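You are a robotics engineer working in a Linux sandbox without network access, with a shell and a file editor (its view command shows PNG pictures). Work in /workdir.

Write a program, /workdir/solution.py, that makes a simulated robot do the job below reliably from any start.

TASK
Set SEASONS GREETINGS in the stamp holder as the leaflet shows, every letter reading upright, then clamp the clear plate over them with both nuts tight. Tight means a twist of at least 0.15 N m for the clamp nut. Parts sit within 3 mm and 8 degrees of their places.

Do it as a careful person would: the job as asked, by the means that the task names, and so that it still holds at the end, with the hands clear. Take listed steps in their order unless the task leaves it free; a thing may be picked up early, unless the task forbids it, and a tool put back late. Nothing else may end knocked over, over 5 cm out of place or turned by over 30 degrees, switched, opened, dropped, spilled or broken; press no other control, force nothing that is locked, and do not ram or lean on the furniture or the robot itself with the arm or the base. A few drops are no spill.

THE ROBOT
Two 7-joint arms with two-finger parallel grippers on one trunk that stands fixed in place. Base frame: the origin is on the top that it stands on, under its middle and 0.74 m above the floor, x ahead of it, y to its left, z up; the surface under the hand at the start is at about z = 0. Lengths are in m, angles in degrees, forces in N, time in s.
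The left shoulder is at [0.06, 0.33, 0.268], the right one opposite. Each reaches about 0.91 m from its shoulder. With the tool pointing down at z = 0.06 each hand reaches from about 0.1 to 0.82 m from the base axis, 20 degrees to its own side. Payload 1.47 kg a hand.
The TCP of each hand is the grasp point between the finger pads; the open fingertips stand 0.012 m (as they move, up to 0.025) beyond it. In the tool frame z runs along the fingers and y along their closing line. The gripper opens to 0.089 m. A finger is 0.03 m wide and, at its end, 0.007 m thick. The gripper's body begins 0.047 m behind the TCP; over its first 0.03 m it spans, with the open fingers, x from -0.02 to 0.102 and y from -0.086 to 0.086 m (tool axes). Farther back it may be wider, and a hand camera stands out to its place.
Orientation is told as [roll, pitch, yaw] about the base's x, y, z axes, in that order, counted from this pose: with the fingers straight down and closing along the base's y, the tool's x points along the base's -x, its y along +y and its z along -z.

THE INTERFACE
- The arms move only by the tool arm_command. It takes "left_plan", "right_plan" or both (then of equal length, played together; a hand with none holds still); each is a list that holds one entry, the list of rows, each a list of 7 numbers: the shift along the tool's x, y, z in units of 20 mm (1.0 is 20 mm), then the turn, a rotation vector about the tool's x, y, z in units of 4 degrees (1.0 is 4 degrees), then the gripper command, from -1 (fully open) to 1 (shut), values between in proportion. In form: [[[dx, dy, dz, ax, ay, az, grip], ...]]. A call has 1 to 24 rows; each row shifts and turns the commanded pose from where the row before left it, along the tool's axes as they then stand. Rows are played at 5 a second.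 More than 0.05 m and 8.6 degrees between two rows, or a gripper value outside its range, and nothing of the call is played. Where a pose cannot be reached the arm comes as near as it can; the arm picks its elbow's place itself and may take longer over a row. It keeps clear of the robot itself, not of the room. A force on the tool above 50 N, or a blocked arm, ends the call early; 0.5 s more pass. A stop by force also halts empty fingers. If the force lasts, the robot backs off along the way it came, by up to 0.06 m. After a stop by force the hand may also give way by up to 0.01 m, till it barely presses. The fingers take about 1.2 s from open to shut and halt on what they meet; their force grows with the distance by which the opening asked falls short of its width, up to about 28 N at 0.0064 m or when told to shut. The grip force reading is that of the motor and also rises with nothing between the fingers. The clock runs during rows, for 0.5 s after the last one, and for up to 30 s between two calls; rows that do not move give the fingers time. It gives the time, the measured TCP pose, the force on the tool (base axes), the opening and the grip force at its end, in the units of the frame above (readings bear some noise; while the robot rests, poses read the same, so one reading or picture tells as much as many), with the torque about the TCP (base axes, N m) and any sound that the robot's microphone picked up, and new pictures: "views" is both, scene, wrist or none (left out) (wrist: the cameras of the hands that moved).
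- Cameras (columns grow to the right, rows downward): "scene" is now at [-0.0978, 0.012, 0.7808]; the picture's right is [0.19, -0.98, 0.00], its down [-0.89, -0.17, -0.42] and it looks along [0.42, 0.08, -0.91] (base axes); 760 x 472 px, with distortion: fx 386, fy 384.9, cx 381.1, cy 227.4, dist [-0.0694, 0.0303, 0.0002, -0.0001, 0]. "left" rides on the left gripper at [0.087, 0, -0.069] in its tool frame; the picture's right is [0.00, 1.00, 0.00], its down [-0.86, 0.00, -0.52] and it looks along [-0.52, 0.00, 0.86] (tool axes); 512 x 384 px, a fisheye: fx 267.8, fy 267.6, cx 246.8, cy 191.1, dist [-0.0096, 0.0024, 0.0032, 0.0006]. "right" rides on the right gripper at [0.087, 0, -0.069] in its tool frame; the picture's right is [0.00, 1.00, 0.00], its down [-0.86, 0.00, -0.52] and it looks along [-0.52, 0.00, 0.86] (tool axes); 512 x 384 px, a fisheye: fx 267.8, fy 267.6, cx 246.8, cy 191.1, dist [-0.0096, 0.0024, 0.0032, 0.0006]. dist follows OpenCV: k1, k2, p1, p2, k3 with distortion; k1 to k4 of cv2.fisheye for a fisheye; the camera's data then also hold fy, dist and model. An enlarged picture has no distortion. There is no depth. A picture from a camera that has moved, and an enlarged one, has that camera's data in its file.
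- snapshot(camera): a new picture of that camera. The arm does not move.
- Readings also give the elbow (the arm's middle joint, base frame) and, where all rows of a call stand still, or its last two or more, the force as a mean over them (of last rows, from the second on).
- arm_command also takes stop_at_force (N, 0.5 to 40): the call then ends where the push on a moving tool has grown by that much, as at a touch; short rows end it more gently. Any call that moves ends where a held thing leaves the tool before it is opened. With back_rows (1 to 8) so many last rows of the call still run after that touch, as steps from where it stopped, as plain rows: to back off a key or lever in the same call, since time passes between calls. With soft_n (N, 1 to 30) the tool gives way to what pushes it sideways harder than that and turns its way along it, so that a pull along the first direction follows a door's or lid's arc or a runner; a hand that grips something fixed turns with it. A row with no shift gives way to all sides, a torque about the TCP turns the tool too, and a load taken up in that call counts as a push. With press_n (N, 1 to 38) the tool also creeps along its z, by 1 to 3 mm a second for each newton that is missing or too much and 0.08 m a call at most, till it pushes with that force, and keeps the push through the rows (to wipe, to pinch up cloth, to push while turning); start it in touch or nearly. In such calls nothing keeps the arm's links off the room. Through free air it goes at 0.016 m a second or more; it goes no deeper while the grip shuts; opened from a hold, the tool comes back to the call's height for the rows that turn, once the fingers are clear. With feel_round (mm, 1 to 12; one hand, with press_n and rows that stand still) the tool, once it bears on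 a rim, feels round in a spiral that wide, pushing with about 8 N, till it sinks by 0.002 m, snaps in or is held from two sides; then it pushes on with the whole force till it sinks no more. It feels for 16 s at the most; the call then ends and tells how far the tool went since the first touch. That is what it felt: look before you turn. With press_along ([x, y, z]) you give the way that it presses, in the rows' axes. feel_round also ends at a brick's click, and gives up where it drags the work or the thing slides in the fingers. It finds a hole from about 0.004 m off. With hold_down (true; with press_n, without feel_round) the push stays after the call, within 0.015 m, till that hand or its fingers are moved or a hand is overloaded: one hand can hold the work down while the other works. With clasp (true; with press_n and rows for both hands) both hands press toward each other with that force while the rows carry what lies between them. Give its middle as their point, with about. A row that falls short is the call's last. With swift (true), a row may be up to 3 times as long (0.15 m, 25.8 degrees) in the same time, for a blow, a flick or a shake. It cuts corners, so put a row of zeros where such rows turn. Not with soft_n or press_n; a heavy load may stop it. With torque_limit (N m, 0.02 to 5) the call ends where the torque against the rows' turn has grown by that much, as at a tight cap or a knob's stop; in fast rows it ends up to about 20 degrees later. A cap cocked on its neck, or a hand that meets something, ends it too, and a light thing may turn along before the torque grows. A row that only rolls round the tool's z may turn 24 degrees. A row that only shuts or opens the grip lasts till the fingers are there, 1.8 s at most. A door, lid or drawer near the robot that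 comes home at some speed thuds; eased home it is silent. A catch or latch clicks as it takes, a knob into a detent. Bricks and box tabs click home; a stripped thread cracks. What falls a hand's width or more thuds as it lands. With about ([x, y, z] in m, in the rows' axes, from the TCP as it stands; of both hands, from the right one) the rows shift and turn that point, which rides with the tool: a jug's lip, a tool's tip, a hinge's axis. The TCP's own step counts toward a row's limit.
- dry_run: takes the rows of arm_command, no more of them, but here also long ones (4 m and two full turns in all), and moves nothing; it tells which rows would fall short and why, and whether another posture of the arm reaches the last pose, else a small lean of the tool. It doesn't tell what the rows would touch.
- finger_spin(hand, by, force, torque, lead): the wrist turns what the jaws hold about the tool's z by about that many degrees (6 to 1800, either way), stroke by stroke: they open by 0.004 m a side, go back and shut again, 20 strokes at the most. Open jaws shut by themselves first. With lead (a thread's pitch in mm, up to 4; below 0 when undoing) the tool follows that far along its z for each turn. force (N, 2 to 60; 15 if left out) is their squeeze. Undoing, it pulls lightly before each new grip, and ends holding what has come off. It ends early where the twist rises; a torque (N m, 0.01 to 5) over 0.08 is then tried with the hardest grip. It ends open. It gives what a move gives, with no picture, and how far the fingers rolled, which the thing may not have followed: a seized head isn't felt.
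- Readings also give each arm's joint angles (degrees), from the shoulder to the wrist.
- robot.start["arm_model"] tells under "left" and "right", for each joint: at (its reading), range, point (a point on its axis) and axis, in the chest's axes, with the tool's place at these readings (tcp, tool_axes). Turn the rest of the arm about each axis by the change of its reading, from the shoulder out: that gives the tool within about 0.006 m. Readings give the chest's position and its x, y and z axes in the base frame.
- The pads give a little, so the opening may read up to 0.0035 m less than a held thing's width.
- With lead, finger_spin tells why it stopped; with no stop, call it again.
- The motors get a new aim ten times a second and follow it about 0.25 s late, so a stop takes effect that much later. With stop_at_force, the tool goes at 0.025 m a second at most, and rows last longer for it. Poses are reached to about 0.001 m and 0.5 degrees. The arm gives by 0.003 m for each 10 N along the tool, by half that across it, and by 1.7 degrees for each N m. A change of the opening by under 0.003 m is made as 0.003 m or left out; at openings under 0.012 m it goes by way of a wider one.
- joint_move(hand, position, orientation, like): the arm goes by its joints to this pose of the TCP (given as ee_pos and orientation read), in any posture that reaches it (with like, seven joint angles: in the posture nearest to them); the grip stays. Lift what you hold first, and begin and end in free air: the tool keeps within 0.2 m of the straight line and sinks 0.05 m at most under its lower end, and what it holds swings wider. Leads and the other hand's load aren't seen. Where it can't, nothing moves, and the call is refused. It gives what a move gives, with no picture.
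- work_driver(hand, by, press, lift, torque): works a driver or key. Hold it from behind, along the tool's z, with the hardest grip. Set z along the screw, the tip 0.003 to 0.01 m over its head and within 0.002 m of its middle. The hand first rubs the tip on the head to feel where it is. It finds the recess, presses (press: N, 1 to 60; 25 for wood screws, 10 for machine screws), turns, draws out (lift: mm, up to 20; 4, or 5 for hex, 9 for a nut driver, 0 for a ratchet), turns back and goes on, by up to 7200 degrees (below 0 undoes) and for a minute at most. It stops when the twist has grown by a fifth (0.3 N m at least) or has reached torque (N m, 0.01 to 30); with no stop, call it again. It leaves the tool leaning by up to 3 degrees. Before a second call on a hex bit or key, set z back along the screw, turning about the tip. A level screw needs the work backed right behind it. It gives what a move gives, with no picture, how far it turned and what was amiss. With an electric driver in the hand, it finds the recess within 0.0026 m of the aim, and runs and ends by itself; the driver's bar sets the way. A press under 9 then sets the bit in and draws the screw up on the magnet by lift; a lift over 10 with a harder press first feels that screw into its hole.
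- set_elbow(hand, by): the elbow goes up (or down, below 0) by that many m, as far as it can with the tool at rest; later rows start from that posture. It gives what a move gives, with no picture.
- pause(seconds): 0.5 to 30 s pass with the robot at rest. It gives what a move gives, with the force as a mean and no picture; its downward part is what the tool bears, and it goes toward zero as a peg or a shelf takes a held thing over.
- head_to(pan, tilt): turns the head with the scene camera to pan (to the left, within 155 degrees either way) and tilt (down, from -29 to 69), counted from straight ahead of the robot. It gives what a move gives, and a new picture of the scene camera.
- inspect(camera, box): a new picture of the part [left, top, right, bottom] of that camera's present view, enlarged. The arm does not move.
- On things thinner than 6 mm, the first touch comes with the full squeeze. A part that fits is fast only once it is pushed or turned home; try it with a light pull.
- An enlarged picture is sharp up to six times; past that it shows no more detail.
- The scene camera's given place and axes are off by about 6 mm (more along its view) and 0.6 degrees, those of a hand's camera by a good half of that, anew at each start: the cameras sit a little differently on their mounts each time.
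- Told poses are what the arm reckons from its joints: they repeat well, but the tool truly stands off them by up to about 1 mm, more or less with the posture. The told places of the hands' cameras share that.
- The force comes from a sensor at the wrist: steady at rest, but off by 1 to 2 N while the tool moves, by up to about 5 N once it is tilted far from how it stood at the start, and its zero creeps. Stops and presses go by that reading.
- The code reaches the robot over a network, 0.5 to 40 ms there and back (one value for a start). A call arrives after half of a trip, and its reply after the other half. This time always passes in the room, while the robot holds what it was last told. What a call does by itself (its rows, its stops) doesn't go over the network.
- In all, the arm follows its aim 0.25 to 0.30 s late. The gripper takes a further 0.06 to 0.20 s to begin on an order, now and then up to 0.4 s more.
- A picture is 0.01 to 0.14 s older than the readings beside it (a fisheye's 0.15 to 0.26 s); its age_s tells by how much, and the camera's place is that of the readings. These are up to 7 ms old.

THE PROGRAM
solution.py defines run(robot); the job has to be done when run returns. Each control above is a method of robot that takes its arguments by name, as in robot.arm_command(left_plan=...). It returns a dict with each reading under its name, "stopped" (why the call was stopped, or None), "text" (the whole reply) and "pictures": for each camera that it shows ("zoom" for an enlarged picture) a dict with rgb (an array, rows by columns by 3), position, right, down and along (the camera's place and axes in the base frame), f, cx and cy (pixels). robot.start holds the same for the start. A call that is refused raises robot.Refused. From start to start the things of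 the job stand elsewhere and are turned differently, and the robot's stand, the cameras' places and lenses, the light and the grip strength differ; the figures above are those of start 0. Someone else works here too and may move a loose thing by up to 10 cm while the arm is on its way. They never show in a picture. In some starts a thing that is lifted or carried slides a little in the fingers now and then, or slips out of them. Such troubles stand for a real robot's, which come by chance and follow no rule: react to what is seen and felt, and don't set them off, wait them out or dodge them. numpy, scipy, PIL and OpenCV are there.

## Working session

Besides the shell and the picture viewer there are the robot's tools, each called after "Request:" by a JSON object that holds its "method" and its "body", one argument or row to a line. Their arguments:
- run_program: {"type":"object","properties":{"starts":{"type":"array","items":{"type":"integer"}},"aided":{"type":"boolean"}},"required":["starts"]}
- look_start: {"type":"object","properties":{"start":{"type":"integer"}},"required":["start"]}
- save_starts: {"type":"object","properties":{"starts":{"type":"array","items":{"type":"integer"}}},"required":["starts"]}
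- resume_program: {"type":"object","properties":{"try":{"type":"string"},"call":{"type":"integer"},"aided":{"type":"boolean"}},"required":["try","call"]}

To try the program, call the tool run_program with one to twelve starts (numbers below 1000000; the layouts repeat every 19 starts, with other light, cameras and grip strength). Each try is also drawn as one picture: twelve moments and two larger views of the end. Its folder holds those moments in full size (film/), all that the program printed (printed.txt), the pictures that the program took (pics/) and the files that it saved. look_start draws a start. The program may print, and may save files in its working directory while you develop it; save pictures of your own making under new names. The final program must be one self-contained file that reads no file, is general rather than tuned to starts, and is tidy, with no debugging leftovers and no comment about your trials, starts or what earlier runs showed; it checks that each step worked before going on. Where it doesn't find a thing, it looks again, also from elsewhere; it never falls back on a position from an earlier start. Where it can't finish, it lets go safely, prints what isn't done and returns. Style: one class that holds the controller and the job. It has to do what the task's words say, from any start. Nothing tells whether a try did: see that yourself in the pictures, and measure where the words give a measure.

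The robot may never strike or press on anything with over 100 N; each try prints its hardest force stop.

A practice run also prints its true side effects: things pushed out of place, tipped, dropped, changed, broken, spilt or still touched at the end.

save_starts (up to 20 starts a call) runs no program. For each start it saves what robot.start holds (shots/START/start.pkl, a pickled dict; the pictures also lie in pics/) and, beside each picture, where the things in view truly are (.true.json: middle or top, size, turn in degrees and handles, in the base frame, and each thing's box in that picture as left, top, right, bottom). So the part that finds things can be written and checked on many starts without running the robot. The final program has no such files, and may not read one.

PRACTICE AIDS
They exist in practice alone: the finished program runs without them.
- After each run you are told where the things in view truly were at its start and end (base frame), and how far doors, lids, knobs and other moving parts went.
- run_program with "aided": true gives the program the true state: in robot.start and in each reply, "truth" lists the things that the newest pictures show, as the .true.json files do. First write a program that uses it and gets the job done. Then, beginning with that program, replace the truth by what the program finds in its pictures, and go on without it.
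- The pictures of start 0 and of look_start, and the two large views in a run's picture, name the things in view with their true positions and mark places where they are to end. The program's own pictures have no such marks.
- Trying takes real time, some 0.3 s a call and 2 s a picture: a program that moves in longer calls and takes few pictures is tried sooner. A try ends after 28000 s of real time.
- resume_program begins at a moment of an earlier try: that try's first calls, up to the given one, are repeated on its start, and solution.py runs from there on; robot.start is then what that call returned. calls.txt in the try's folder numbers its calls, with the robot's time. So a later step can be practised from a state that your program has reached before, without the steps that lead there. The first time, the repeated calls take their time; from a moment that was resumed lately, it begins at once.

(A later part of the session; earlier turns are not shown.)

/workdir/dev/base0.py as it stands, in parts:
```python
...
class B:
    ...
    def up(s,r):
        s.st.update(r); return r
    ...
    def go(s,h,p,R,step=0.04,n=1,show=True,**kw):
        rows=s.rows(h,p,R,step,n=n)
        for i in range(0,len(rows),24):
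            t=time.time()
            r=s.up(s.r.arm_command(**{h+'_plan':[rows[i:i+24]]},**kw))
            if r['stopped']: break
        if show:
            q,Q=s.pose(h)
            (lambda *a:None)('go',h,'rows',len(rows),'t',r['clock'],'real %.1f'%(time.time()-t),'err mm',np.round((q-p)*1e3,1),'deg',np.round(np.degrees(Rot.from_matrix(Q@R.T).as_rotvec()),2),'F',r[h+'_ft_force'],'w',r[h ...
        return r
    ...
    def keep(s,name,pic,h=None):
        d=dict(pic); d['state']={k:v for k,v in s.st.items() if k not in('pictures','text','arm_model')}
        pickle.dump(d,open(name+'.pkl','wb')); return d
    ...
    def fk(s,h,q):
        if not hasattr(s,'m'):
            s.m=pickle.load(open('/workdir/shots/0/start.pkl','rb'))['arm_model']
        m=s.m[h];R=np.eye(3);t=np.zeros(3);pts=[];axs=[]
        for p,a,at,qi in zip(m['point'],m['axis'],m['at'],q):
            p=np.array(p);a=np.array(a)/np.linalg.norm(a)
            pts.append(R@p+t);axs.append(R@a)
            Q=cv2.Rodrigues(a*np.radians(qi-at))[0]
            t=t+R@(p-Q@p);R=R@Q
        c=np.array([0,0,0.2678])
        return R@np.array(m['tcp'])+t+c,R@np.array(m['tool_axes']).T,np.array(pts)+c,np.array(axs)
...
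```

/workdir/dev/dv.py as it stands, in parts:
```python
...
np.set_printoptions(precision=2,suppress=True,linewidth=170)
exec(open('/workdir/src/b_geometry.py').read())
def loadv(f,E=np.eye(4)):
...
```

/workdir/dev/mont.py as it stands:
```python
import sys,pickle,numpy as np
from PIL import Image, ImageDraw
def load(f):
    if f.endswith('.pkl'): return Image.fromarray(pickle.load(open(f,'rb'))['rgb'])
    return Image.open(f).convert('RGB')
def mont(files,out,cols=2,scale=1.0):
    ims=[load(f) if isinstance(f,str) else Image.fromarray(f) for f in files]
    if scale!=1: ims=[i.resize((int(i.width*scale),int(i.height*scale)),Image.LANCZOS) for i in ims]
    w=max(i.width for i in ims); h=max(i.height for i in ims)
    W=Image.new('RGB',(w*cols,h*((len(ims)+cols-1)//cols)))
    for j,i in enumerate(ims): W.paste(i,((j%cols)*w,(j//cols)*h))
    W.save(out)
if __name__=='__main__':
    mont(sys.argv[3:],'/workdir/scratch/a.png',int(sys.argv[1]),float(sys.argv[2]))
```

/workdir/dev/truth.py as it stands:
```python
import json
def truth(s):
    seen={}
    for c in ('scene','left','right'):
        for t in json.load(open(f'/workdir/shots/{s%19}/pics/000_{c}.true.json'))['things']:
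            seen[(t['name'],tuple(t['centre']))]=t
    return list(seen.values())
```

```bash
cd /workdir; cp src/b_geometry.py dev/old_geometry.py; sed -i 's#/workdir/src/b_geometry.py#/workdir/dev/old_geometry.py#' dev/dv.py
cat > src/a_head.py <<'E'
"""Set SEASONS GREETINGS in the stamp holder and clamp the clear plate over the letters.

The head camera finds the holder and the loose parts.  Every part is then measured from close by
with a hand camera: before it is gripped, while it is held, and after it is let go.  A part that
can't go to its place as it lies is first set down upright on a free spot.

Lengths are in mm and angles in degrees.  A pose is a 4 x 4 matrix in the robot's base frame.
"""

import itertools
import math
from types import SimpleNamespace

import cv2
import numpy as np
from numpy.lib.stride_tricks import sliding_window_view
from scipy.optimize import least_squares
from scipy.spatial.transform import Rotation


E
cat > src/b_geometry.py <<'E'
# ------------------------------------------------------------------------------------ geometry

def frame(position=(0, 0, 0), turn=(0, 0, 0)):
    """A pose from a position and a rotation vector."""
    pose = np.eye(4)
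    pose[:3, :3] = cv2.Rodrigues(np.radians(np.asarray(turn, float)))[0]
    pose[:3, 3] = position
    return pose


def inverse(pose):
    return np.linalg.inv(pose)


def moved(pose, points):
    return np.asarray(points, float) @ pose[:3, :3].T + pose[:3, 3]


def placed(pose, position):
    """The pose's axes at another position."""
    result = pose.copy()
    result[..., :3, 3] = position
    return result


def raised(pose, height):
    return frame((0, 0, height)) @ pose


def unit(vectors):
    return vectors / (np.linalg.norm(vectors, axis=-1, keepdims=True) + 1e-12)


def rotation_vector(pose):
    return np.degrees(Rotation.from_matrix(pose[..., :3, :3]).as_rotvec())


def distance(first, second):
    return np.linalg.norm(first[..., :3, 3] - second[..., :3, 3], axis=-1)


def angle(first, second):
    """The angle between the axes of two poses."""
    cosine = (np.sum(first[..., :3, :3] * second[..., :3, :3], axis=(-2, -1)) - 1) / 2
    return np.degrees(np.arccos(np.clip(cosine, -1, 1)))


def tilt(pose):
    """The angle of a pose's z from straight up."""
    return np.degrees(np.arccos(np.clip(pose[..., 2, 2], -1, 1)))


def heading(pose):
    return math.degrees(math.atan2(pose[1, 0] - pose[0, 1], pose[0, 0] + pose[1, 1]))


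def between(first, second, share):
    """The pose that lies this share of the straight way from first to second."""
    turned = first @ frame(turn=share * rotation_vector(inverse(first) @ second))
    return placed(turned, (1 - share) * first[:3, 3] + share * second[:3, 3])


def leanings(step, most):
    """Turns that lean z evenly to all sides, by up to that much."""
    turns = []
    for lean in np.arange(0, most + 1, step):
        count = max(1, round(360 * math.sin(math.radians(lean)) / step))
        turns += [frame(turn=(0, 0, way * 360 / count)) @ frame(turn=(lean, 0, 0))
                  for way in range(count)]
    return turns


def boxes(*ranges):
    """Solids from their x, y and z ranges, each as the map that takes the cube from -1 to 1 to it."""
    low, high = np.asarray(ranges, float).reshape(-1, 3, 2).transpose(2, 0, 1)
    return np.array([frame((a + b) / 2) @ np.diag([*np.abs(b - a) / 2, 1])
                     for a, b in zip(low, high)])


def grown(solids, margin):
    result = solids.copy()
    result[..., :3, :3] *= 1 + margin / np.linalg.norm(solids[..., :3, :3], axis=-2, keepdims=True)
    return result


def gaps(first, second):
    """How far pairs of boxes are apart along their best separating axis; below 0 they overlap."""
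    edges = np.concatenate([first[:, :3, :3], second[:, :3, :3]], axis=2)
    ways = unit(edges.transpose(0, 2, 1))
    crossed = np.cross(ways[:, :3, None], ways[:, None, 3:]).reshape(-1, 9, 3)
    axes = np.concatenate([ways, unit(crossed + 1e-6 * ways[:, :1])], axis=1)
    apart = np.abs(axes @ (first - second)[:, :3, 3:])[..., 0]
    return (apart - np.abs(axes @ edges).sum(axis=2)).max(axis=1)


def clearance(groups, fixed, most):
    """For each group of boxes, its least gap to the fixed boxes, counted up to a limit."""
    halves = np.linalg.norm(fixed[:, :3, :3], axis=1)
    radii = np.linalg.norm(groups[..., :3, :3], axis=(-2, -1))
    result = np.full(len(groups), float(most))
    for solid, half in zip(fixed, halves):
        outside = np.abs((groups[..., :3, 3] - solid[:3, 3]) @ (solid[:3, :3] / half)) - half
        group, member = np.nonzero(np.linalg.norm(np.maximum(outside, 0), axis=2) - radii < most)
        if len(group):
            near = groups[group, member]
            np.minimum.at(result, group, gaps(near, np.broadcast_to(solid, near.shape)))
    return result


def hidden(points, eye, solids):
    """Which of the points does one of the boxes hide from the eye?"""
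    if not len(solids):
        return np.zeros(len(points), bool)
    to_cube = inverse(solids)
    start = to_cube[:, :3, :3] @ points.T + to_cube[:, :3, 3:]
    ray = to_cube[:, :3, :3] @ (eye - points).T + 1e-12
    near, far = (-1 - start) / ray, (1 - start) / ray
    enters, leaves = np.minimum(near, far).max(axis=1), np.maximum(near, far).min(axis=1)
    return ((enters < leaves) & (leaves > 0) & (enters < 1)).any(axis=0)


# -------------------------------------------------------------------------------------- shapes
# A shape is a table of edge samples and the boxes that may hide them.  Each row holds a point, the
# edge's direction, the normals of the two faces that meet there, the radius that it is rounded
# by, and 1 if it shows only as an outline.

def edge_rows(start, end, spacing, first=(0, 0, 1), second=(0, 0, 1), radius=0.0, smooth=0):
    start, end = np.asarray(start, float), np.asarray(end, float)
    count = max(1, round(np.linalg.norm(end - start) / spacing))
    shares = (np.arange(count)[:, None] + 1.0) / (count + 1)
    rest = [*unit(end - start), *first, *second, radius, smooth]
    return np.hstack([start + shares * (end - start), np.tile(rest, (count, 1))])


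def loop_edges(corners, height, spacing):
    """A closed line that is drawn on a level face."""
    corners = [(x, y, height) for x, y in corners]
    return np.vstack([edge_rows(a, b, spacing) for a, b in zip(corners, corners[1:] + corners[:1])])


def square_edges(x, y, half_x, half_y, height, spacing):
    corners = [(x + i * half_x, y + j * half_y) for i, j in ((-1, -1), (1, -1), (1, 1), (-1, 1))]
    return loop_edges(corners, height, spacing)


def box_edges(solid, spacing, radius=0.0, smooth=0):
    inner = np.diag(solid)[:3] - radius
    axes, rows = np.eye(3), []
    for along, i, j in itertools.product(range(3), (-1, 1), (-1, 1)):
        first, second = i * axes[(along + 1) % 3], j * axes[(along + 2) % 3]
        centre, reach = solid[:3, 3] + (first + second) * inner, axes[along] * inner
        rows.append(edge_rows(centre - reach, centre + reach, spacing, first, second, radius, smooth))
    return np.vstack(rows)


def ring_edges(centre, radius, count, facing=1, rim=False):
    """A circle on a face that looks up (1) or down (-1); a rim also borders a cylinder's side."""
    rows = []
    for turn in np.arange(count) * 2 * np.pi / count:
        out = np.array([math.cos(turn), math.sin(turn), 0])
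        rows.append([*(centre + radius * out), -out[1], out[0], 0, 0, 0, facing,
                     *(out if rim else (0, 0, facing)), 0, 0])
    return np.array(rows)


def side_edges(foot, radius, height, spacing, count=36):
    """The outline of an upright cylinder."""
    step, rows = np.pi / count, []
    for turn in np.arange(count) * 2 * step:
        first, out, second = (np.array([math.cos(t), math.sin(t), 0])
                              for t in (turn - step, turn, turn + step))
        start = np.asarray(foot) + radius * out
        rows.append(edge_rows(start, start + (0, 0, height), spacing, first, second, smooth=1))
    return np.vstack(rows)


def seen_edges(shape, pose, eye):
    """The points and directions, in the shape's frame, of the edges that show from an eye."""
    edges, solids = shape
    eye = (eye - pose[:3, 3]) @ pose[:3, :3]
    sight = unit(eye - edges[:, :3])
    first, second = (np.sum(edges[:, k:k + 3] * sight, axis=1) > 0 for k in (6, 9))
    shown = (first != second) | (first & (edges[:, 13] == 0))
    edges, sight, outline = edges[shown], sight[shown], (first != second)[shown]
    corner = unit(edges[:, 6:9] + edges[:, 9:12])
    across = unit(np.cross(edges[:, 3:6], sight))
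    across *= np.sign(np.sum(across * corner, axis=1))[:, None]
    points = edges[:, :3] + edges[:, 12:13] * np.where(outline[:, None], across, corner)
    shown = ~hidden(points, eye, solids)
    return points[shown], edges[shown, 3:6]


E
cat > src/c_things.py <<'E'
# ---------------------------------------------------------------------------------- the things

# The letters' outlines in tenths of a mm, to the right and up from the middle of a peg's face.
OUTLINES = {
    "A": "-13,51 -49,-51 -29,-51 -19,-25 19,-25 29,-51 49,-51 13,51; 0,35 14,-9 -14,-9",
    "E": "-40,51 -40,-51 43,-51 43,-35 -19,-35 -19,-8 36,-8 36,8 -19,8 -19,35 40,35 40,51",
    "G": "20,51 -7,53 -22,48 -39,36 -49,10 -49,-9 -38,-36 -20,-50 -3,-53 21,-52 51,-35 51,2 7,2 "
         "7,-13 32,-13 32,-29 9,-37 -7,-36 -25,-19 -28,-5 -27,13 -14,32 11,36 30,21 49,27 37,44",
    "I": "-11,51 -11,-51 11,-51 11,51",
    "N": "-43,51 -43,-51 -24,-51 -24,27 18,-51 43,-51 43,51 24,51 24,-27 -18,51",
    "O": "0,53 -22,49 -41,35 -51,10 -51,-10 -41,-35 -22,-49 0,-53 22,-49 41,-35 51,-10 51,10 41,35 "
         "22,49; -9,36 9,36 25,23 30,0 25,-23 9,-36 -9,-36 -25,-23 -30,0 -25,23",
    "R": "-44,51 -44,-51 -23,-51 -23,-12 3,-12 27,-51 50,-51 23,-8 35,-2 44,12 44,29 33,46 17,51; "
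         "-23,35 8,35 22,28 23,14 10,4 -23,4",
    "S": "-24,49 -40,34 -41,20 -33,4 -23,-1 18,-12 23,-20 22,-30 13,-36 -7,-37 -18,-33 -26,-23 "
         "-45,-26 -33,-46 -13,-53 12,-53 33,-46 43,-29 43,-15 39,-6 24,5 -15,16 -20,21 -20,29 "
         "-11,37 4,38 16,33 21,24 40,27 34,43 15,52 -7,53",
    "T": "-43,51 -43,35 -11,35 -11,-51 11,-51 11,35 43,35 43,51",
}
GLYPHS = {letter: [np.array([pair.split(",") for pair in loop.split()], float)[:, ::-1] * (0.1, -0.1)
                   for loop in text.split(";")] for letter, text in OUTLINES.items()}

# The jig's frame lies on the table under the holder's middle, with x away from the robot.
MAT_TOP, HOLDER_TOP = 10, 33
SOCKETS = [(letter, x, 10 * (len(word) - 1) - 20 * index)
           for word, x in (("SEASONS", 21), ("GREETINGS", -21)) for index, letter in enumerate(word)]
STUDS, STUD_TOP = (110, -110), 62.5
RACK_HOLES = [(x, side * y) for x in (-45, 10, 65) for y in (177, 225, 273) for side in (1, -1)]
JIG_SOLIDS = boxes(
    (-700, 400, -700, 900, -50, 0),                                         # table
    (-160, 120, -320, 320, 0, MAT_TOP),                                     # mat
    (-42, 42, -129, 129, 0, HOLDER_TOP),                                    # holder
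    *[(-3, 3, y - 3, y + 3, 0, STUD_TOP) for y in STUDS],
    *[(-58, 78, side * 161, side * 288, 0, HOLDER_TOP) for side in (1, -1)],  # racks
    *[(-136, -84, side * 75, side * 83, 0, 16) for side in (1, -1)])        # rails
ROOM_SOLIDS = boxes(
    (350, 400, -700, 900, 0, 1200),                                         # back wall
    (-700, 400, -640, -590, 0, 1200),                                       # right wall
    (30, 350, 500, 900, 0, 120))                                            # tub
HOLDER_SHAPE = (np.vstack([square_edges(x, y, 5.75, 5.75, HOLDER_TOP - 0.9, 4) for _, x, y in SOCKETS]
                          + [square_edges(0, 0, 37, 124, HOLDER_TOP, 6)]), ())
JIG_SHAPE = (np.vstack([HOLDER_SHAPE[0]] + [square_edges(x, y, 5.75, 5.75, HOLDER_TOP - 0.9, 4)
                                            for x, y in RACK_HOLES]), ())

# The leaflet's frame lies in the middle of its lower edge, with z out of the page and x up it.
LEAFLET_LEAN = frame(turn=(0, -58, 0))
LEAFLET_SOLIDS = boxes((-30, 300, -215, 215, -170, 0))

# A peg's frame lies in the middle of its head, with z out of the letter and x up the letter.
# A nut's frame lies in its middle, and the plate's in the middle of its upper face.
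PEG_SOLIDS = boxes((-8, 8, -8, 8, -7.7, 8), (-5.45, 5.45, -5.45, 5.45, -26.2, -7))
PEG_SHAPE = (np.vstack([box_edges(PEG_SOLIDS[0], 2, 0.6), box_edges(PEG_SOLIDS[1], 2, 0.3)]),
             grown(PEG_SOLIDS, -0.35))
LETTER_SHAPES = {letter: (np.vstack([PEG_SHAPE[0]] + [loop_edges(loop, 8, 1.5) for loop in loops]),
                          PEG_SHAPE[1]) for letter, loops in GLYPHS.items()}
NUT_SOLIDS = boxes((-12.4, 12.4, -5, 5, -6, 6), (-5, 5, -12.4, 12.4, -6, 6), (-10, 10, -10, 10, -6, 6))
NUT_SHAPE = (np.vstack([ring_edges((0, 0, 6 * side), radius, count, side, rim) for side in (1, -1)
                        for radius, count, rim in ((11.8, 36, True), (3.3, 14, False))]
                       + [side_edges((0, 0, -5), 12.4, 10, 2)]), ())
PLATE_SOLIDS = boxes((-8, 8, -54, 54, 0, 25), (-31, 31, -124, 124, -3, 0))
PLATE_SHAPE = (np.vstack([box_edges(PLATE_SOLIDS[0], 3, 1.5, smooth=1), square_edges(0, 0, 31, 124, 0, 8)]
                         + [ring_edges((0, y, 0), 4.2, 14) for y in STUDS]), grown(PLATE_SOLIDS[:1], -0.8))


# ------------------------------------------------------------------------------------ the grip

HANDS = ("left", "right")
FINGERTIP, FINGER_HALF, WIDEST = 25.0, 15.0, 89.0
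TOOL_DOWN = frame(turn=(0, 180, 0))
HAND_CAMERA = frame((87, 0, -69), (0, -31.2, 0)) @ frame(turn=(0, 0, 90))
TRUNK_SOLIDS = boxes((-58, 58, -58, 58, 0, 65), (-95, 78, -32, 32, 0, 115), (-95, 20, -40, 40, 0, 800),
                     *[(60 - half, 60 + half, y - half, y + half, 0, top)
                       for y in (330, -330) for half, top in ((66, 20), (52, 330))])


def gripper_solids(width):
    """The fingers, their links, the body and the camera, in the tool's frame."""
    inner = width / 2
    fingers = [(-half, half, side * inner, side * (inner + thickness), back, front) for side in (1, -1)
               for half, thickness, back, front in ((15.5, 7, -16, FINGERTIP), (12, 13, -30, 17))]
    return boxes(*fingers, (-15, 15, -inner - 56, inner + 56, -75, -20), (-26, 26, -58, 58, -80, -44),
                 (-43, 43, -58, 58, -190, -75), (-62, -30, -30, 30, -126, -78),
                 (30, 114, -20, 20, -190, -62))


def grip_table(faces, leans, shifts, depths):
    """Ways to hold a part: the tool's pose on it, its width, the lean, and the share that the pads cover.

    Each face pair is told by a pose between them with y across, its distance, and its half sizes.
    """
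    rows = []
    ticks = np.array([(x, 0, z) for x in np.linspace(-0.9, 0.9, 7) for z in np.linspace(-0.9, 0.9, 7)])
    for (middle, width, half), lean in itertools.product(faces, leans):
        turn = frame(turn=(0, lean, 0)) @ TOOL_DOWN
        face = moved(inverse(turn), ticks * half)
        for shift, depth in itertools.product(shifts, depths):
            covered = np.mean((np.abs(face[:, 0] - shift) < FINGER_HALF - 1) & (face[:, 2] < depth - 0.5))
            if covered > 0.3:
                rows.append((middle @ turn @ frame((shift, 0, depth - FINGERTIP)), width, abs(lean),
                             covered - 0.01 * abs(shift) - 0.015 * max(depth - 4, 0)))
    poses, widths, leans, holds = map(np.array, zip(*rows))
    return SimpleNamespace(poses=poses, widths=widths, leans=leans, holds=holds)


ALL_ROUND = np.arange(-180, 180, 7.5)
PEG_FACES = [(frame(turn=(0, 0, way)), 16.0, (8, 0, 8)) for way in (0, 90, 180, 270)] + [
    (frame((0, 0, -9.5), (way, 0, 0)), 35.0, (5, 0, 5)) for way in (90, -90)]
NUT_FACES = [(frame(turn=(0, 0, way)), 24.5, (5, 0, 6)) for way in range(0, 360, 15)]
PLATE_FACES = [(frame((0, 0, 14), (0, 0, way)), 16.0, (30, 0, 11)) for way in (0, 180)]

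# What is known of each kind of part; "foot" is the height of its frame when it stands upright.
KINDS = {
    "peg": SimpleNamespace(solids=PEG_SOLIDS, shape=PEG_SHAPE, foot=27.0, grips=grip_table(
        PEG_FACES, ALL_ROUND, (-12, -9, -6, 0, 6, 9, 12), (0.5, 2, 4, 6, 9))),
    "nut": SimpleNamespace(solids=NUT_SOLIDS, shape=NUT_SHAPE, foot=6.0, grips=grip_table(
        NUT_FACES, ALL_ROUND[12:37], (-11, -8, 0, 8, 11), (2, 4, 6.5))),
    "plate": SimpleNamespace(solids=PLATE_SOLIDS, shape=PLATE_SHAPE, foot=3.0, grips=grip_table(
        PLATE_FACES, (0,), (-15,), (8,))),
}


E
cat > src/e_arm.py <<'E'
# ---------------------------------------------------------------------------------- kinematics

def arm_geometry(model, reading):
    """An arm's joints and tool in the base frame, at the joint readings that its model is told for."""
    chest = np.eye(4)
    chest[:3, :3] = np.transpose(reading["chest axes"])
    chest[:3, 3] = np.multiply(reading["chest position"], 1000)
    tool = frame(np.multiply(model["tcp"], 1000))
    tool[:3, :3] = Rotation.from_matrix(np.transpose(model["tool_axes"])).as_matrix()
    return SimpleNamespace(points=moved(chest, np.multiply(model["point"], 1000)),
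                           axes=unit(np.array(model["axis"]) @ chest[:3, :3].T), tool=chest @ tool,
                           at=np.array(model["at"]), limits=np.array(model["range"]).T)


def forward(arm, angles):
    """For each row of joint angles: the tool's pose, and a point on and the axis of every joint."""
    motion = np.tile(np.eye(4), (len(angles), 1, 1))
    points, axes = [], []
    for point, axis, turns in zip(arm.points, arm.axes, np.radians(angles - arm.at).T):
        points.append(motion[:, :3, :3] @ point + motion[:, :3, 3])
        axes.append(motion[:, :3, :3] @ axis)
        step = np.tile(np.eye(4), (len(angles), 1, 1))
        step[:, :3, :3] = Rotation.from_rotvec(turns[:, None] * axis).as_matrix()
        step[:, :3, 3] = point - step[:, :3, :3] @ point
        motion = motion @ step
    return motion @ arm.tool, np.stack(points, axis=1), np.stack(axes, axis=1)


def solve(arm, poses):
    """Joint angles with the elbow straight up for each pose, and how far they are from the limits."""
    out = poses[:, :3, 3] - 250 * poses[:, :3, 2] - arm.points[0]
    bearing = np.degrees(np.arctan2(out[:, 1], out[:, 0]))
    yaw = np.degrees(np.arctan2(-poses[:, 0, 1], poses[:, 1, 1]))
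    sense = np.sign(arm.axes[0, 2])
    angles = np.tile([0.0, -10, 0, 125, 0, 60, 0], (len(poses), 1))
    angles[:, 0], angles[:, 6] = sense * bearing, sense * (bearing - yaw) - 180
    free = [0, 1, 3, 4, 5, 6]
    for _ in range(30):
        tools, points, axes = forward(arm, angles)
        turn = np.radians(rotation_vector(poses @ inverse(tools)))
        error = np.hstack([(poses - tools)[:, :3, 3] / 300, turn])
        miss = np.linalg.norm(error, axis=1)
        if miss.max() < 1e-3:
            break
        sway = np.concatenate([np.cross(axes, tools[:, None, :3, 3] - points) / 300, axes], axis=2)[:, free]
        step = np.degrees(np.linalg.solve(sway @ sway.transpose(0, 2, 1) + 1e-3 * np.eye(6),
                                          sway @ error[..., None])[..., 0])
        angles[:, free] += step * 20 / np.maximum(np.abs(step).max(axis=1, keepdims=True), 20)
    angles[:, 6] = (angles[:, 6] + 180) % 360 - 180
    slack = np.minimum(angles - arm.limits[0], arm.limits[1] - angles).min(axis=1)
    slack = np.minimum.reduce([slack, angles[:, 3] - 35, angles[:, 5] - 12, 110 - np.abs(angles[:, 4])])
    return angles, np.where(miss < 5e-3, slack, -100)


def arm_solids(arm, angles, carried):
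    """For each row of joint angles: boxes round the elbow, forearm and wrist, and those the tool carries."""
    tools, points, _ = forward(arm, angles)
    elbow, wrist = points[:, 3], points[:, 5]
    middles = np.stack([elbow, (2 * elbow + wrist) / 3, (elbow + 2 * wrist) / 3, wrist, points[:, 6]], axis=1)
    cubes = np.array([np.diag([half, half, half, 1.0]) for half in (80, 70, 60, 55, 48)])
    return np.concatenate([placed(np.tile(cubes, (len(angles), 1, 1, 1)), middles),
                           tools[:, None] @ carried], axis=1)


E
cat > dev/ld.py <<'E'
# load the src parts (all but the job) for offline work
import sys,glob,pickle,time,json
sys.path.insert(0,'/workdir/dev')
for _f in sorted(glob.glob('/workdir/src/*.py')): exec(compile(open(_f).read(),_f,'exec'))
from mont import mont
from truth import truth
np.set_printoptions(precision=2,suppress=True,linewidth=170)
E
cat > dev/t1.py <<'E'
import time;t=time.time()
exec(open('/workdir/dev/ld.py').read());print('load',time.time()-t,{k:len(v.grips.poses) for k,v in KINDS.items()})
print(HAND_CAMERA)
s=pickle.load(open('/workdir/shots/0/start.pkl','rb'))
for h in HANDS:
    arm=arm_geometry(s['arm_model'][h],s)
    for f in ('stud0','nut0','rh0'):
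        st=pickle.load(open(f'/workdir/runs/007_start0/{f}.pkl','rb'))['state']
        T,P,A=forward(arm,np.array([st[h+'_joint angles']]));print(h,T[0,:3,3]-np.array(st[h+'_ee_pos'])*1e3,P[0,3]-np.array(st[h+'_elbow'])*1e3)
for x in range(650,50,-50):
    row=[]
    for y in range(450,-451,-75):
        poses=np.array([frame((x,y,45),(0,0,a))@TOOL_DOWN for a in range(0,360,10)]);q,sl=solve(arm,poses);row.append('%3d'%(sl>3).sum())
    print(x,' '.join(row))
t=time.time();solve(arm,np.repeat(poses,5,0));print(time.time()-t)
g=KINDS['peg'].grips;t=time.time();c=clearance((frame((400,0,37))@g.poses)[:2000,None]@gripper_solids(24),frame((340,10,0))@JIG_SOLIDS,4);print(time.time()-t,(c>1).sum())
E
python3 dev/t1.py
```

```text
load 0.7945399284362793 {'peg': 10048, 'nut': 9000, 'plate': 2}
[[  0.    -0.86  -0.52  87.  ]
 [  1.     0.     0.     0.  ]
 [  0.    -0.52   0.86 -69.  ]
 [  0.     0.     0.     1.  ]]
left [-0.45  0.04 -0.23] [-0.36 -0.08 -0.77]
left [-0.15 -0.06 -0.23] [-0.36 -0.08 -0.77]
left [-0.45  0.04 -0.23] [-0.36 -0.08 -0.77]
right [ 0.36  0.08 -0.61] [-0.2   0.11  0.44]
right [ 0.35  0.09 -0.14] [ 0.34  0.2  -0.68]
right [0.04 0.77 0.19] [-0.16  0.61 -0.31]
650   0   0   0   0   0  34  35  34  34  35  34  34  35
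600   0   0   0   0   0  34  35  34  35  35  34  34  34
550   0   0   0   0  34  35  34  34  35  34  34  34  34
500   0   0   0  35  34  34  34  35  34  34  34  34  34
450   0   0   0  34  35  34  35  34  34  34  34  34  34
400   0   0  35  35  34  35  34  34  34  34  34  34  35
350   0   0  34  34  35  34  35  35  35  35  34  35  34
300   0   0  35  34  34  35  34  34  34  34  34  35  34
250   0   0  34  35  35  34  35  34  34   0   0   0  34
200   0  35  34  34  34  35  34  35  34   0   0   0   0
150   0  34  35  35  35  34  34  35   0   0   0   0   0
100   0  34  34  34  34  34  34  35   0   0   0   0   0
0.011393308639526367
0.07237720489501953 454
```

```bash
cd /workdir; cat >> dev/ld.py <<'E'
def loadv(f,E=np.eye(4)):
    d=pickle.load(open(f,'rb'))
    if isinstance(d,SimpleNamespace):
        d.image=d.image.astype(np.float32);return d
    T=np.eye(4);T[:3,:3]=Rotation.from_matrix(np.array([d['right'],d['down'],d['along']]).T).as_matrix();T[:3,3]=np.array(d['position'])*1e3
    return SimpleNamespace(image=d['rgb'].astype(np.float32),told=T,pose=T@E,f=d['f'],centre=np.array([d['cx'],d['cy']]),blockers=())
def overlay(v,shape,pose,z=1,im=None,col=(0,255,0)):
    if im is None: im=cv2.resize(v.image.astype(np.uint8),None,fx=z,fy=z,interpolation=cv2.INTER_CUBIC)
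    P,D=seen_edges(shape,pose,v.pose[:3,3])
    for u in project(v,moved(pose,P)):
        cv2.circle(im,tuple(int(x) for x in (((u+.5)*z-.5)*16).clip(-1e6,1e6)),12,col,-1,cv2.LINE_AA,4)
    return im
def crop(im,v,p,z,w,h=None):
    return cv2.getRectSubPix(im,(w,h or w),tuple(float(x) for x in project(v,p)*z))
def wire(im,v,solids,z=1,col=(0,255,0)):
    C=np.array(list(itertools.product((-1,1),repeat=3)),float)
    for s in solids:
        u=(project(v,moved(s,C))*z).clip(-1e4,1e4).astype(int)
        for a in range(8):
            for b in (1,2,4):
                if not a&b: cv2.line(im,tuple(map(int,u[a])),tuple(map(int,u[a|b])),col,1,cv2.LINE_AA)
    return im
JIG={0:(340,10),1:(390,60),8:(390,60),9:(390,60),15:(390,60),17:(390,60),18:(390,60),2:(390,-40),5:(340,60),7:(340,10),14:(290,-40)}
E
cat > src/d_pictures.py <<'E'
# ------------------------------------------------------------------------------------ pictures
# A view is a pinhole picture: its image, the camera's pose, focal length f and centre, and the
# boxes that block its sight.

def project(view, points):
    local = (np.asarray(points, float) - view.pose[:3, 3]) @ view.pose[:3, :3]
    return local[..., :2] / np.maximum(local[..., 2:], 1.0) * view.f + view.centre


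def along_sight(view, point, height):
    """The point at that height which the view shows at the same pixel."""
    eye = view.pose[:3, 3]
    return eye + (point - eye) * (height - eye[2]) / (point[2] - eye[2])


def point_at(view, pixel, height):
    ahead = moved(view.pose, np.append((pixel - view.centre) / view.f, 1.0))
    return along_sight(view, ahead, height)


def pixel_size(view, point):
    return float((point - view.pose[:3, 3]) @ view.pose[:3, 2]) / view.f


def in_picture(view, pixels, margin=2):
    height, width = view.image.shape[:2]
    return np.all((pixels > margin) & (pixels < (width - 1 - margin, height - 1 - margin)), axis=-1)


def shows(view, points):
    return in_picture(view, project(view, points)) & ~hidden(points, view.pose[:3, 3], view.blockers)


def colours_at(image, pixels):
    grid = pixels.astype(np.float32).reshape(len(pixels), -1, 2)
    values = cv2.remap(image, grid[..., 0], grid[..., 1], cv2.INTER_LINEAR, borderMode=cv2.BORDER_REPLICATE)
    return values.reshape(pixels.shape[:-1] + image.shape[2:])


def plane_points(pose, half, step):
    """A grid on a pose's xy plane; as in a picture from above, rows run along -x, columns along -y."""
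    x, y = (np.arange(round(h / step), -round(h / step) - 1, -1) * step for h in half)
    return moved(pose, np.stack(np.broadcast_arrays(x[:, None], y[None], 0.0), axis=-1))


def flattened(view, points):
    """The picture as it falls on a grid of points."""
    pixels = project(view, points)
    row, column = len(pixels) // 2, pixels.shape[1] // 2
    stride = np.linalg.norm(pixels[row, column] - pixels[row, column - 1])
    image = cv2.GaussianBlur(view.image, (0, 0), 0.4 * stride) if stride > 1.5 else view.image
    return colours_at(image, pixels)


def find_edges(view, points, directions, reach):
    """The picture's edge nearest to each point: its pixel, its normal and how far it is trusted."""
    size = pixel_size(view, points.mean(axis=0))
    reach = max(reach / size, 1.5)
    step = max(0.5, reach / 12, 0.12 / size)
    pixels = project(view, points)
    tangents = unit(project(view, points + 0.1 * directions) - pixels)
    normals = tangents[:, ::-1] * (1, -1)
    count = math.ceil(reach / step) + 3
    offsets = np.arange(-count, count + 1) * step
    line = pixels[:, None] + normals[:, None] * offsets[:, None]
    spread = max(1.0, 0.3 / size)
    profile = sum(colours_at(view.image, line + tangents[:, None] * spread * k) for k in (-1, 0, 1))
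    profile = np.log(profile / 3 + 20)
    slope = np.linalg.norm(profile[:, 4:] + profile[:, 3:-1] - profile[:, 1:-3] - profile[:, :-4], axis=2) / 2
    inner, offsets = slope[:, 1:-1], offsets[3:-3]
    peaks = (inner >= slope[:, 2:]) & (inner >= slope[:, :-2])
    best = np.argmax(peaks * np.sqrt(np.minimum(inner, 0.4)) * np.exp(-(offsets / reach) ** 2), axis=1)
    rows = np.arange(len(points))
    before, at, after = slope[rows, best], slope[rows, best + 1], slope[rows, best + 2]
    fraction = np.clip(0.5 * (before - after) / (before - 2 * at + after - 1e-9), -1, 1)
    found = pixels + normals * (offsets[best] + step * fraction)[:, None]
    return found, normals, np.clip((at * peaks[rows, best] - 0.015) / 0.06, 0, 1)


def match_edges(view, shape, pose, reach):
    """The shape's points that the view shows, each with the picture's edge that is nearest to it."""
    points, directions = seen_edges(shape, pose, view.pose[:3, 3])
    shown = shows(view, moved(pose, points))
    if shown.sum() < 12:
        return None
    points, directions = points[shown], directions[shown] @ pose[:3, :3].T
    return (points, *find_edges(view, moved(pose, points), directions, reach))


def fit_shape(view, shape, pose, reaches, sigmas, anchor=None, axes=np.eye(4)):
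    """Lay a shape's edges on those of a view.

    The sigmas tell how far the shape may shift along and turn about the given axes, counted from
    the anchor.  Gives the pose and the share of the shape's edges that the picture bears out.
    """
    anchor = pose if anchor is None else anchor
    eye, camera = view.pose[:3, 3], view.pose[:3, :3]
    size = pixel_size(view, pose[:3, 3])
    noise = 0.12 + 0.4 * size
    stiffness = np.kron(np.eye(2), axes[:3, :3].T) / np.asarray(sigmas, float)[:, None]
    for reach in reaches:
        matches = match_edges(view, shape, pose, reach)
        if matches is None:
            return pose, 0.0
        points, found, normals, trust = matches
        for _ in range(3):
            world = moved(pose, points)
            local = (world - eye) @ camera
            error = np.sum((project(view, world) - found) * normals, axis=1) * size
            slant = -np.sum(normals * local[:, :2], axis=1) / local[:, 2]
            pull = np.column_stack([normals, slant]) @ camera.T * (view.f * size / local[:, 2:])
            jacobian = np.hstack([pull, np.radians(np.cross(world - pose[:3, 3], pull))])
            weight = trust / (1 + (error / max(noise, reach / 3)) ** 2) / (2 * noise) ** 2
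            strain = stiffness @ np.r_[(pose - anchor)[:3, 3], rotation_vector(pose @ inverse(anchor))]
            step = -np.linalg.solve(jacobian.T * weight @ jacobian + stiffness.T @ stiffness,
                                    jacobian.T @ (weight * error) + stiffness.T @ strain)
            pose = placed(frame(turn=step[3:]) @ pose, pose[:3, 3] + step[:3])
    return pose, float(np.mean(trust * np.exp(-(error / (2 * noise)) ** 2)))


def calibrate(views, shape, seen_poses, pose, mount_sigmas, pose_sigmas):
    """How a camera sits on its mount, and the shape's pose, from where each view alone shows the shape."""
    matches = [match_edges(view, shape, seen, 0.8) for view, seen in zip(views, seen_poses)]
    sigmas = np.r_[mount_sigmas, pose_sigmas, np.full(3 * len(views), 0.05)]

    def errors(values):
        mount, place = frame(values[:3], values[3:6]), pose @ frame(values[6:9], values[9:12])
        result = [values / sigmas]
        for view, shift, (points, found, normals, trust) in zip(views, values[12:].reshape(-1, 3), matches):
            camera = SimpleNamespace(pose=frame(shift) @ view.pose @ mount, f=view.f, centre=view.centre)
            miss = np.sum((project(camera, moved(place, points)) - found) * normals, axis=1)
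            result.append(trust * miss)
        return np.concatenate(result)

    values = least_squares(errors, np.zeros(len(sigmas)), x_scale="jac", max_nfev=10).x
    values = least_squares(errors, values, loss="soft_l1", x_scale="jac", max_nfev=15).x
    return frame(values[:3], values[3:6]), pose @ frame(values[6:9], values[9:12])


E
cat > dev/t2.py <<'E'
exec(open('/workdir/dev/ld.py').read())
ims=[]
for s in (1,2,5,7,8,14,15,17):
    v=loadv(f'/workdir/runs/006_start{s}/wide.pkl');J=frame((*JIG[s],0))
    def c(p): 
        a=np.median(colours_at(v.image,project(v,plane_points(J@frame(p),(4,10),1))).reshape(-1,3),0);return a
    H=c((0,0,33));lc=lambda a:np.array([np.log(a[0]/a[1]),np.log(a[1]/a[2]),np.log(a.mean())])
    print(s,'holder',H,lc(H),'mat',lc(c((-65,0,10))),'table',lc(c((-190,-150,0))),'rack',lc(c((-18,-200,33))),v.image.shape,pixel_size(v,J[:3,3]))
    if s in(2,17):
        ims.append(v.image.astype(np.uint8))
mont(ims,'/workdir/scratch/a.png',2)
E
python3 dev/t2.py
```

```text
1 holder [67.75 49.3  39.51] [0.32 0.22 3.95] mat [0.06 0.08 4.63] table [0.23 0.38 4.91] rack [-0.33  0.25  4.24] (473, 760, 3) 1.1878163628901657
2 holder [91.45 64.   49.55] [0.36 0.26 4.22] mat [0.01 0.02 4.55] table [0.2  0.34 4.9 ] rack [-0.39  0.26  4.24] (473, 760, 3) 1.194089711535131
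5 holder [93.38 68.44 53.84] [0.31 0.24 4.28] mat [0.08 0.22 5.  ] table [0.19 0.36 4.9 ] rack [-0.36  0.25  4.19] (473, 760, 3) 1.1619872434785394
7 holder [91.   67.62 54.51] [0.3  0.22 4.26] mat [-0.03 -0.02  4.58] table [0.16 0.31 4.97] rack [-0.42  0.23  4.3 ] (473, 760, 3) 1.16223213655518
8 holder [83.69 58.27 45.94] [0.36 0.24 4.14] mat [0.03 0.01 4.65] table [0.26 0.39 4.75] rack [-0.32  0.24  4.09] (473, 760, 3) 1.18771571868099
14 holder [91.69 62.09 47.73] [0.39 0.26 4.21] mat [0.08 0.05 4.52] table [0.27 0.39 4.8 ] rack [-0.32  0.31  4.19] (473, 760, 3) 1.1284327720034097
15 holder [109.62  75.08  57.37] [0.38 0.27 4.39] mat [0.02 0.06 4.81] table [0.23 0.36 5.08] rack [-0.3   0.27  4.31] (473, 760, 3) 1.1848902390927796
17 holder [89.36 64.62 49.  ] [0.32 0.28 4.21] mat [-0.    0.04  4.63] table [0.19 0.37 4.94] rack [-0.37  0.28  4.15] (473, 760, 3) 1.191912170233517
```

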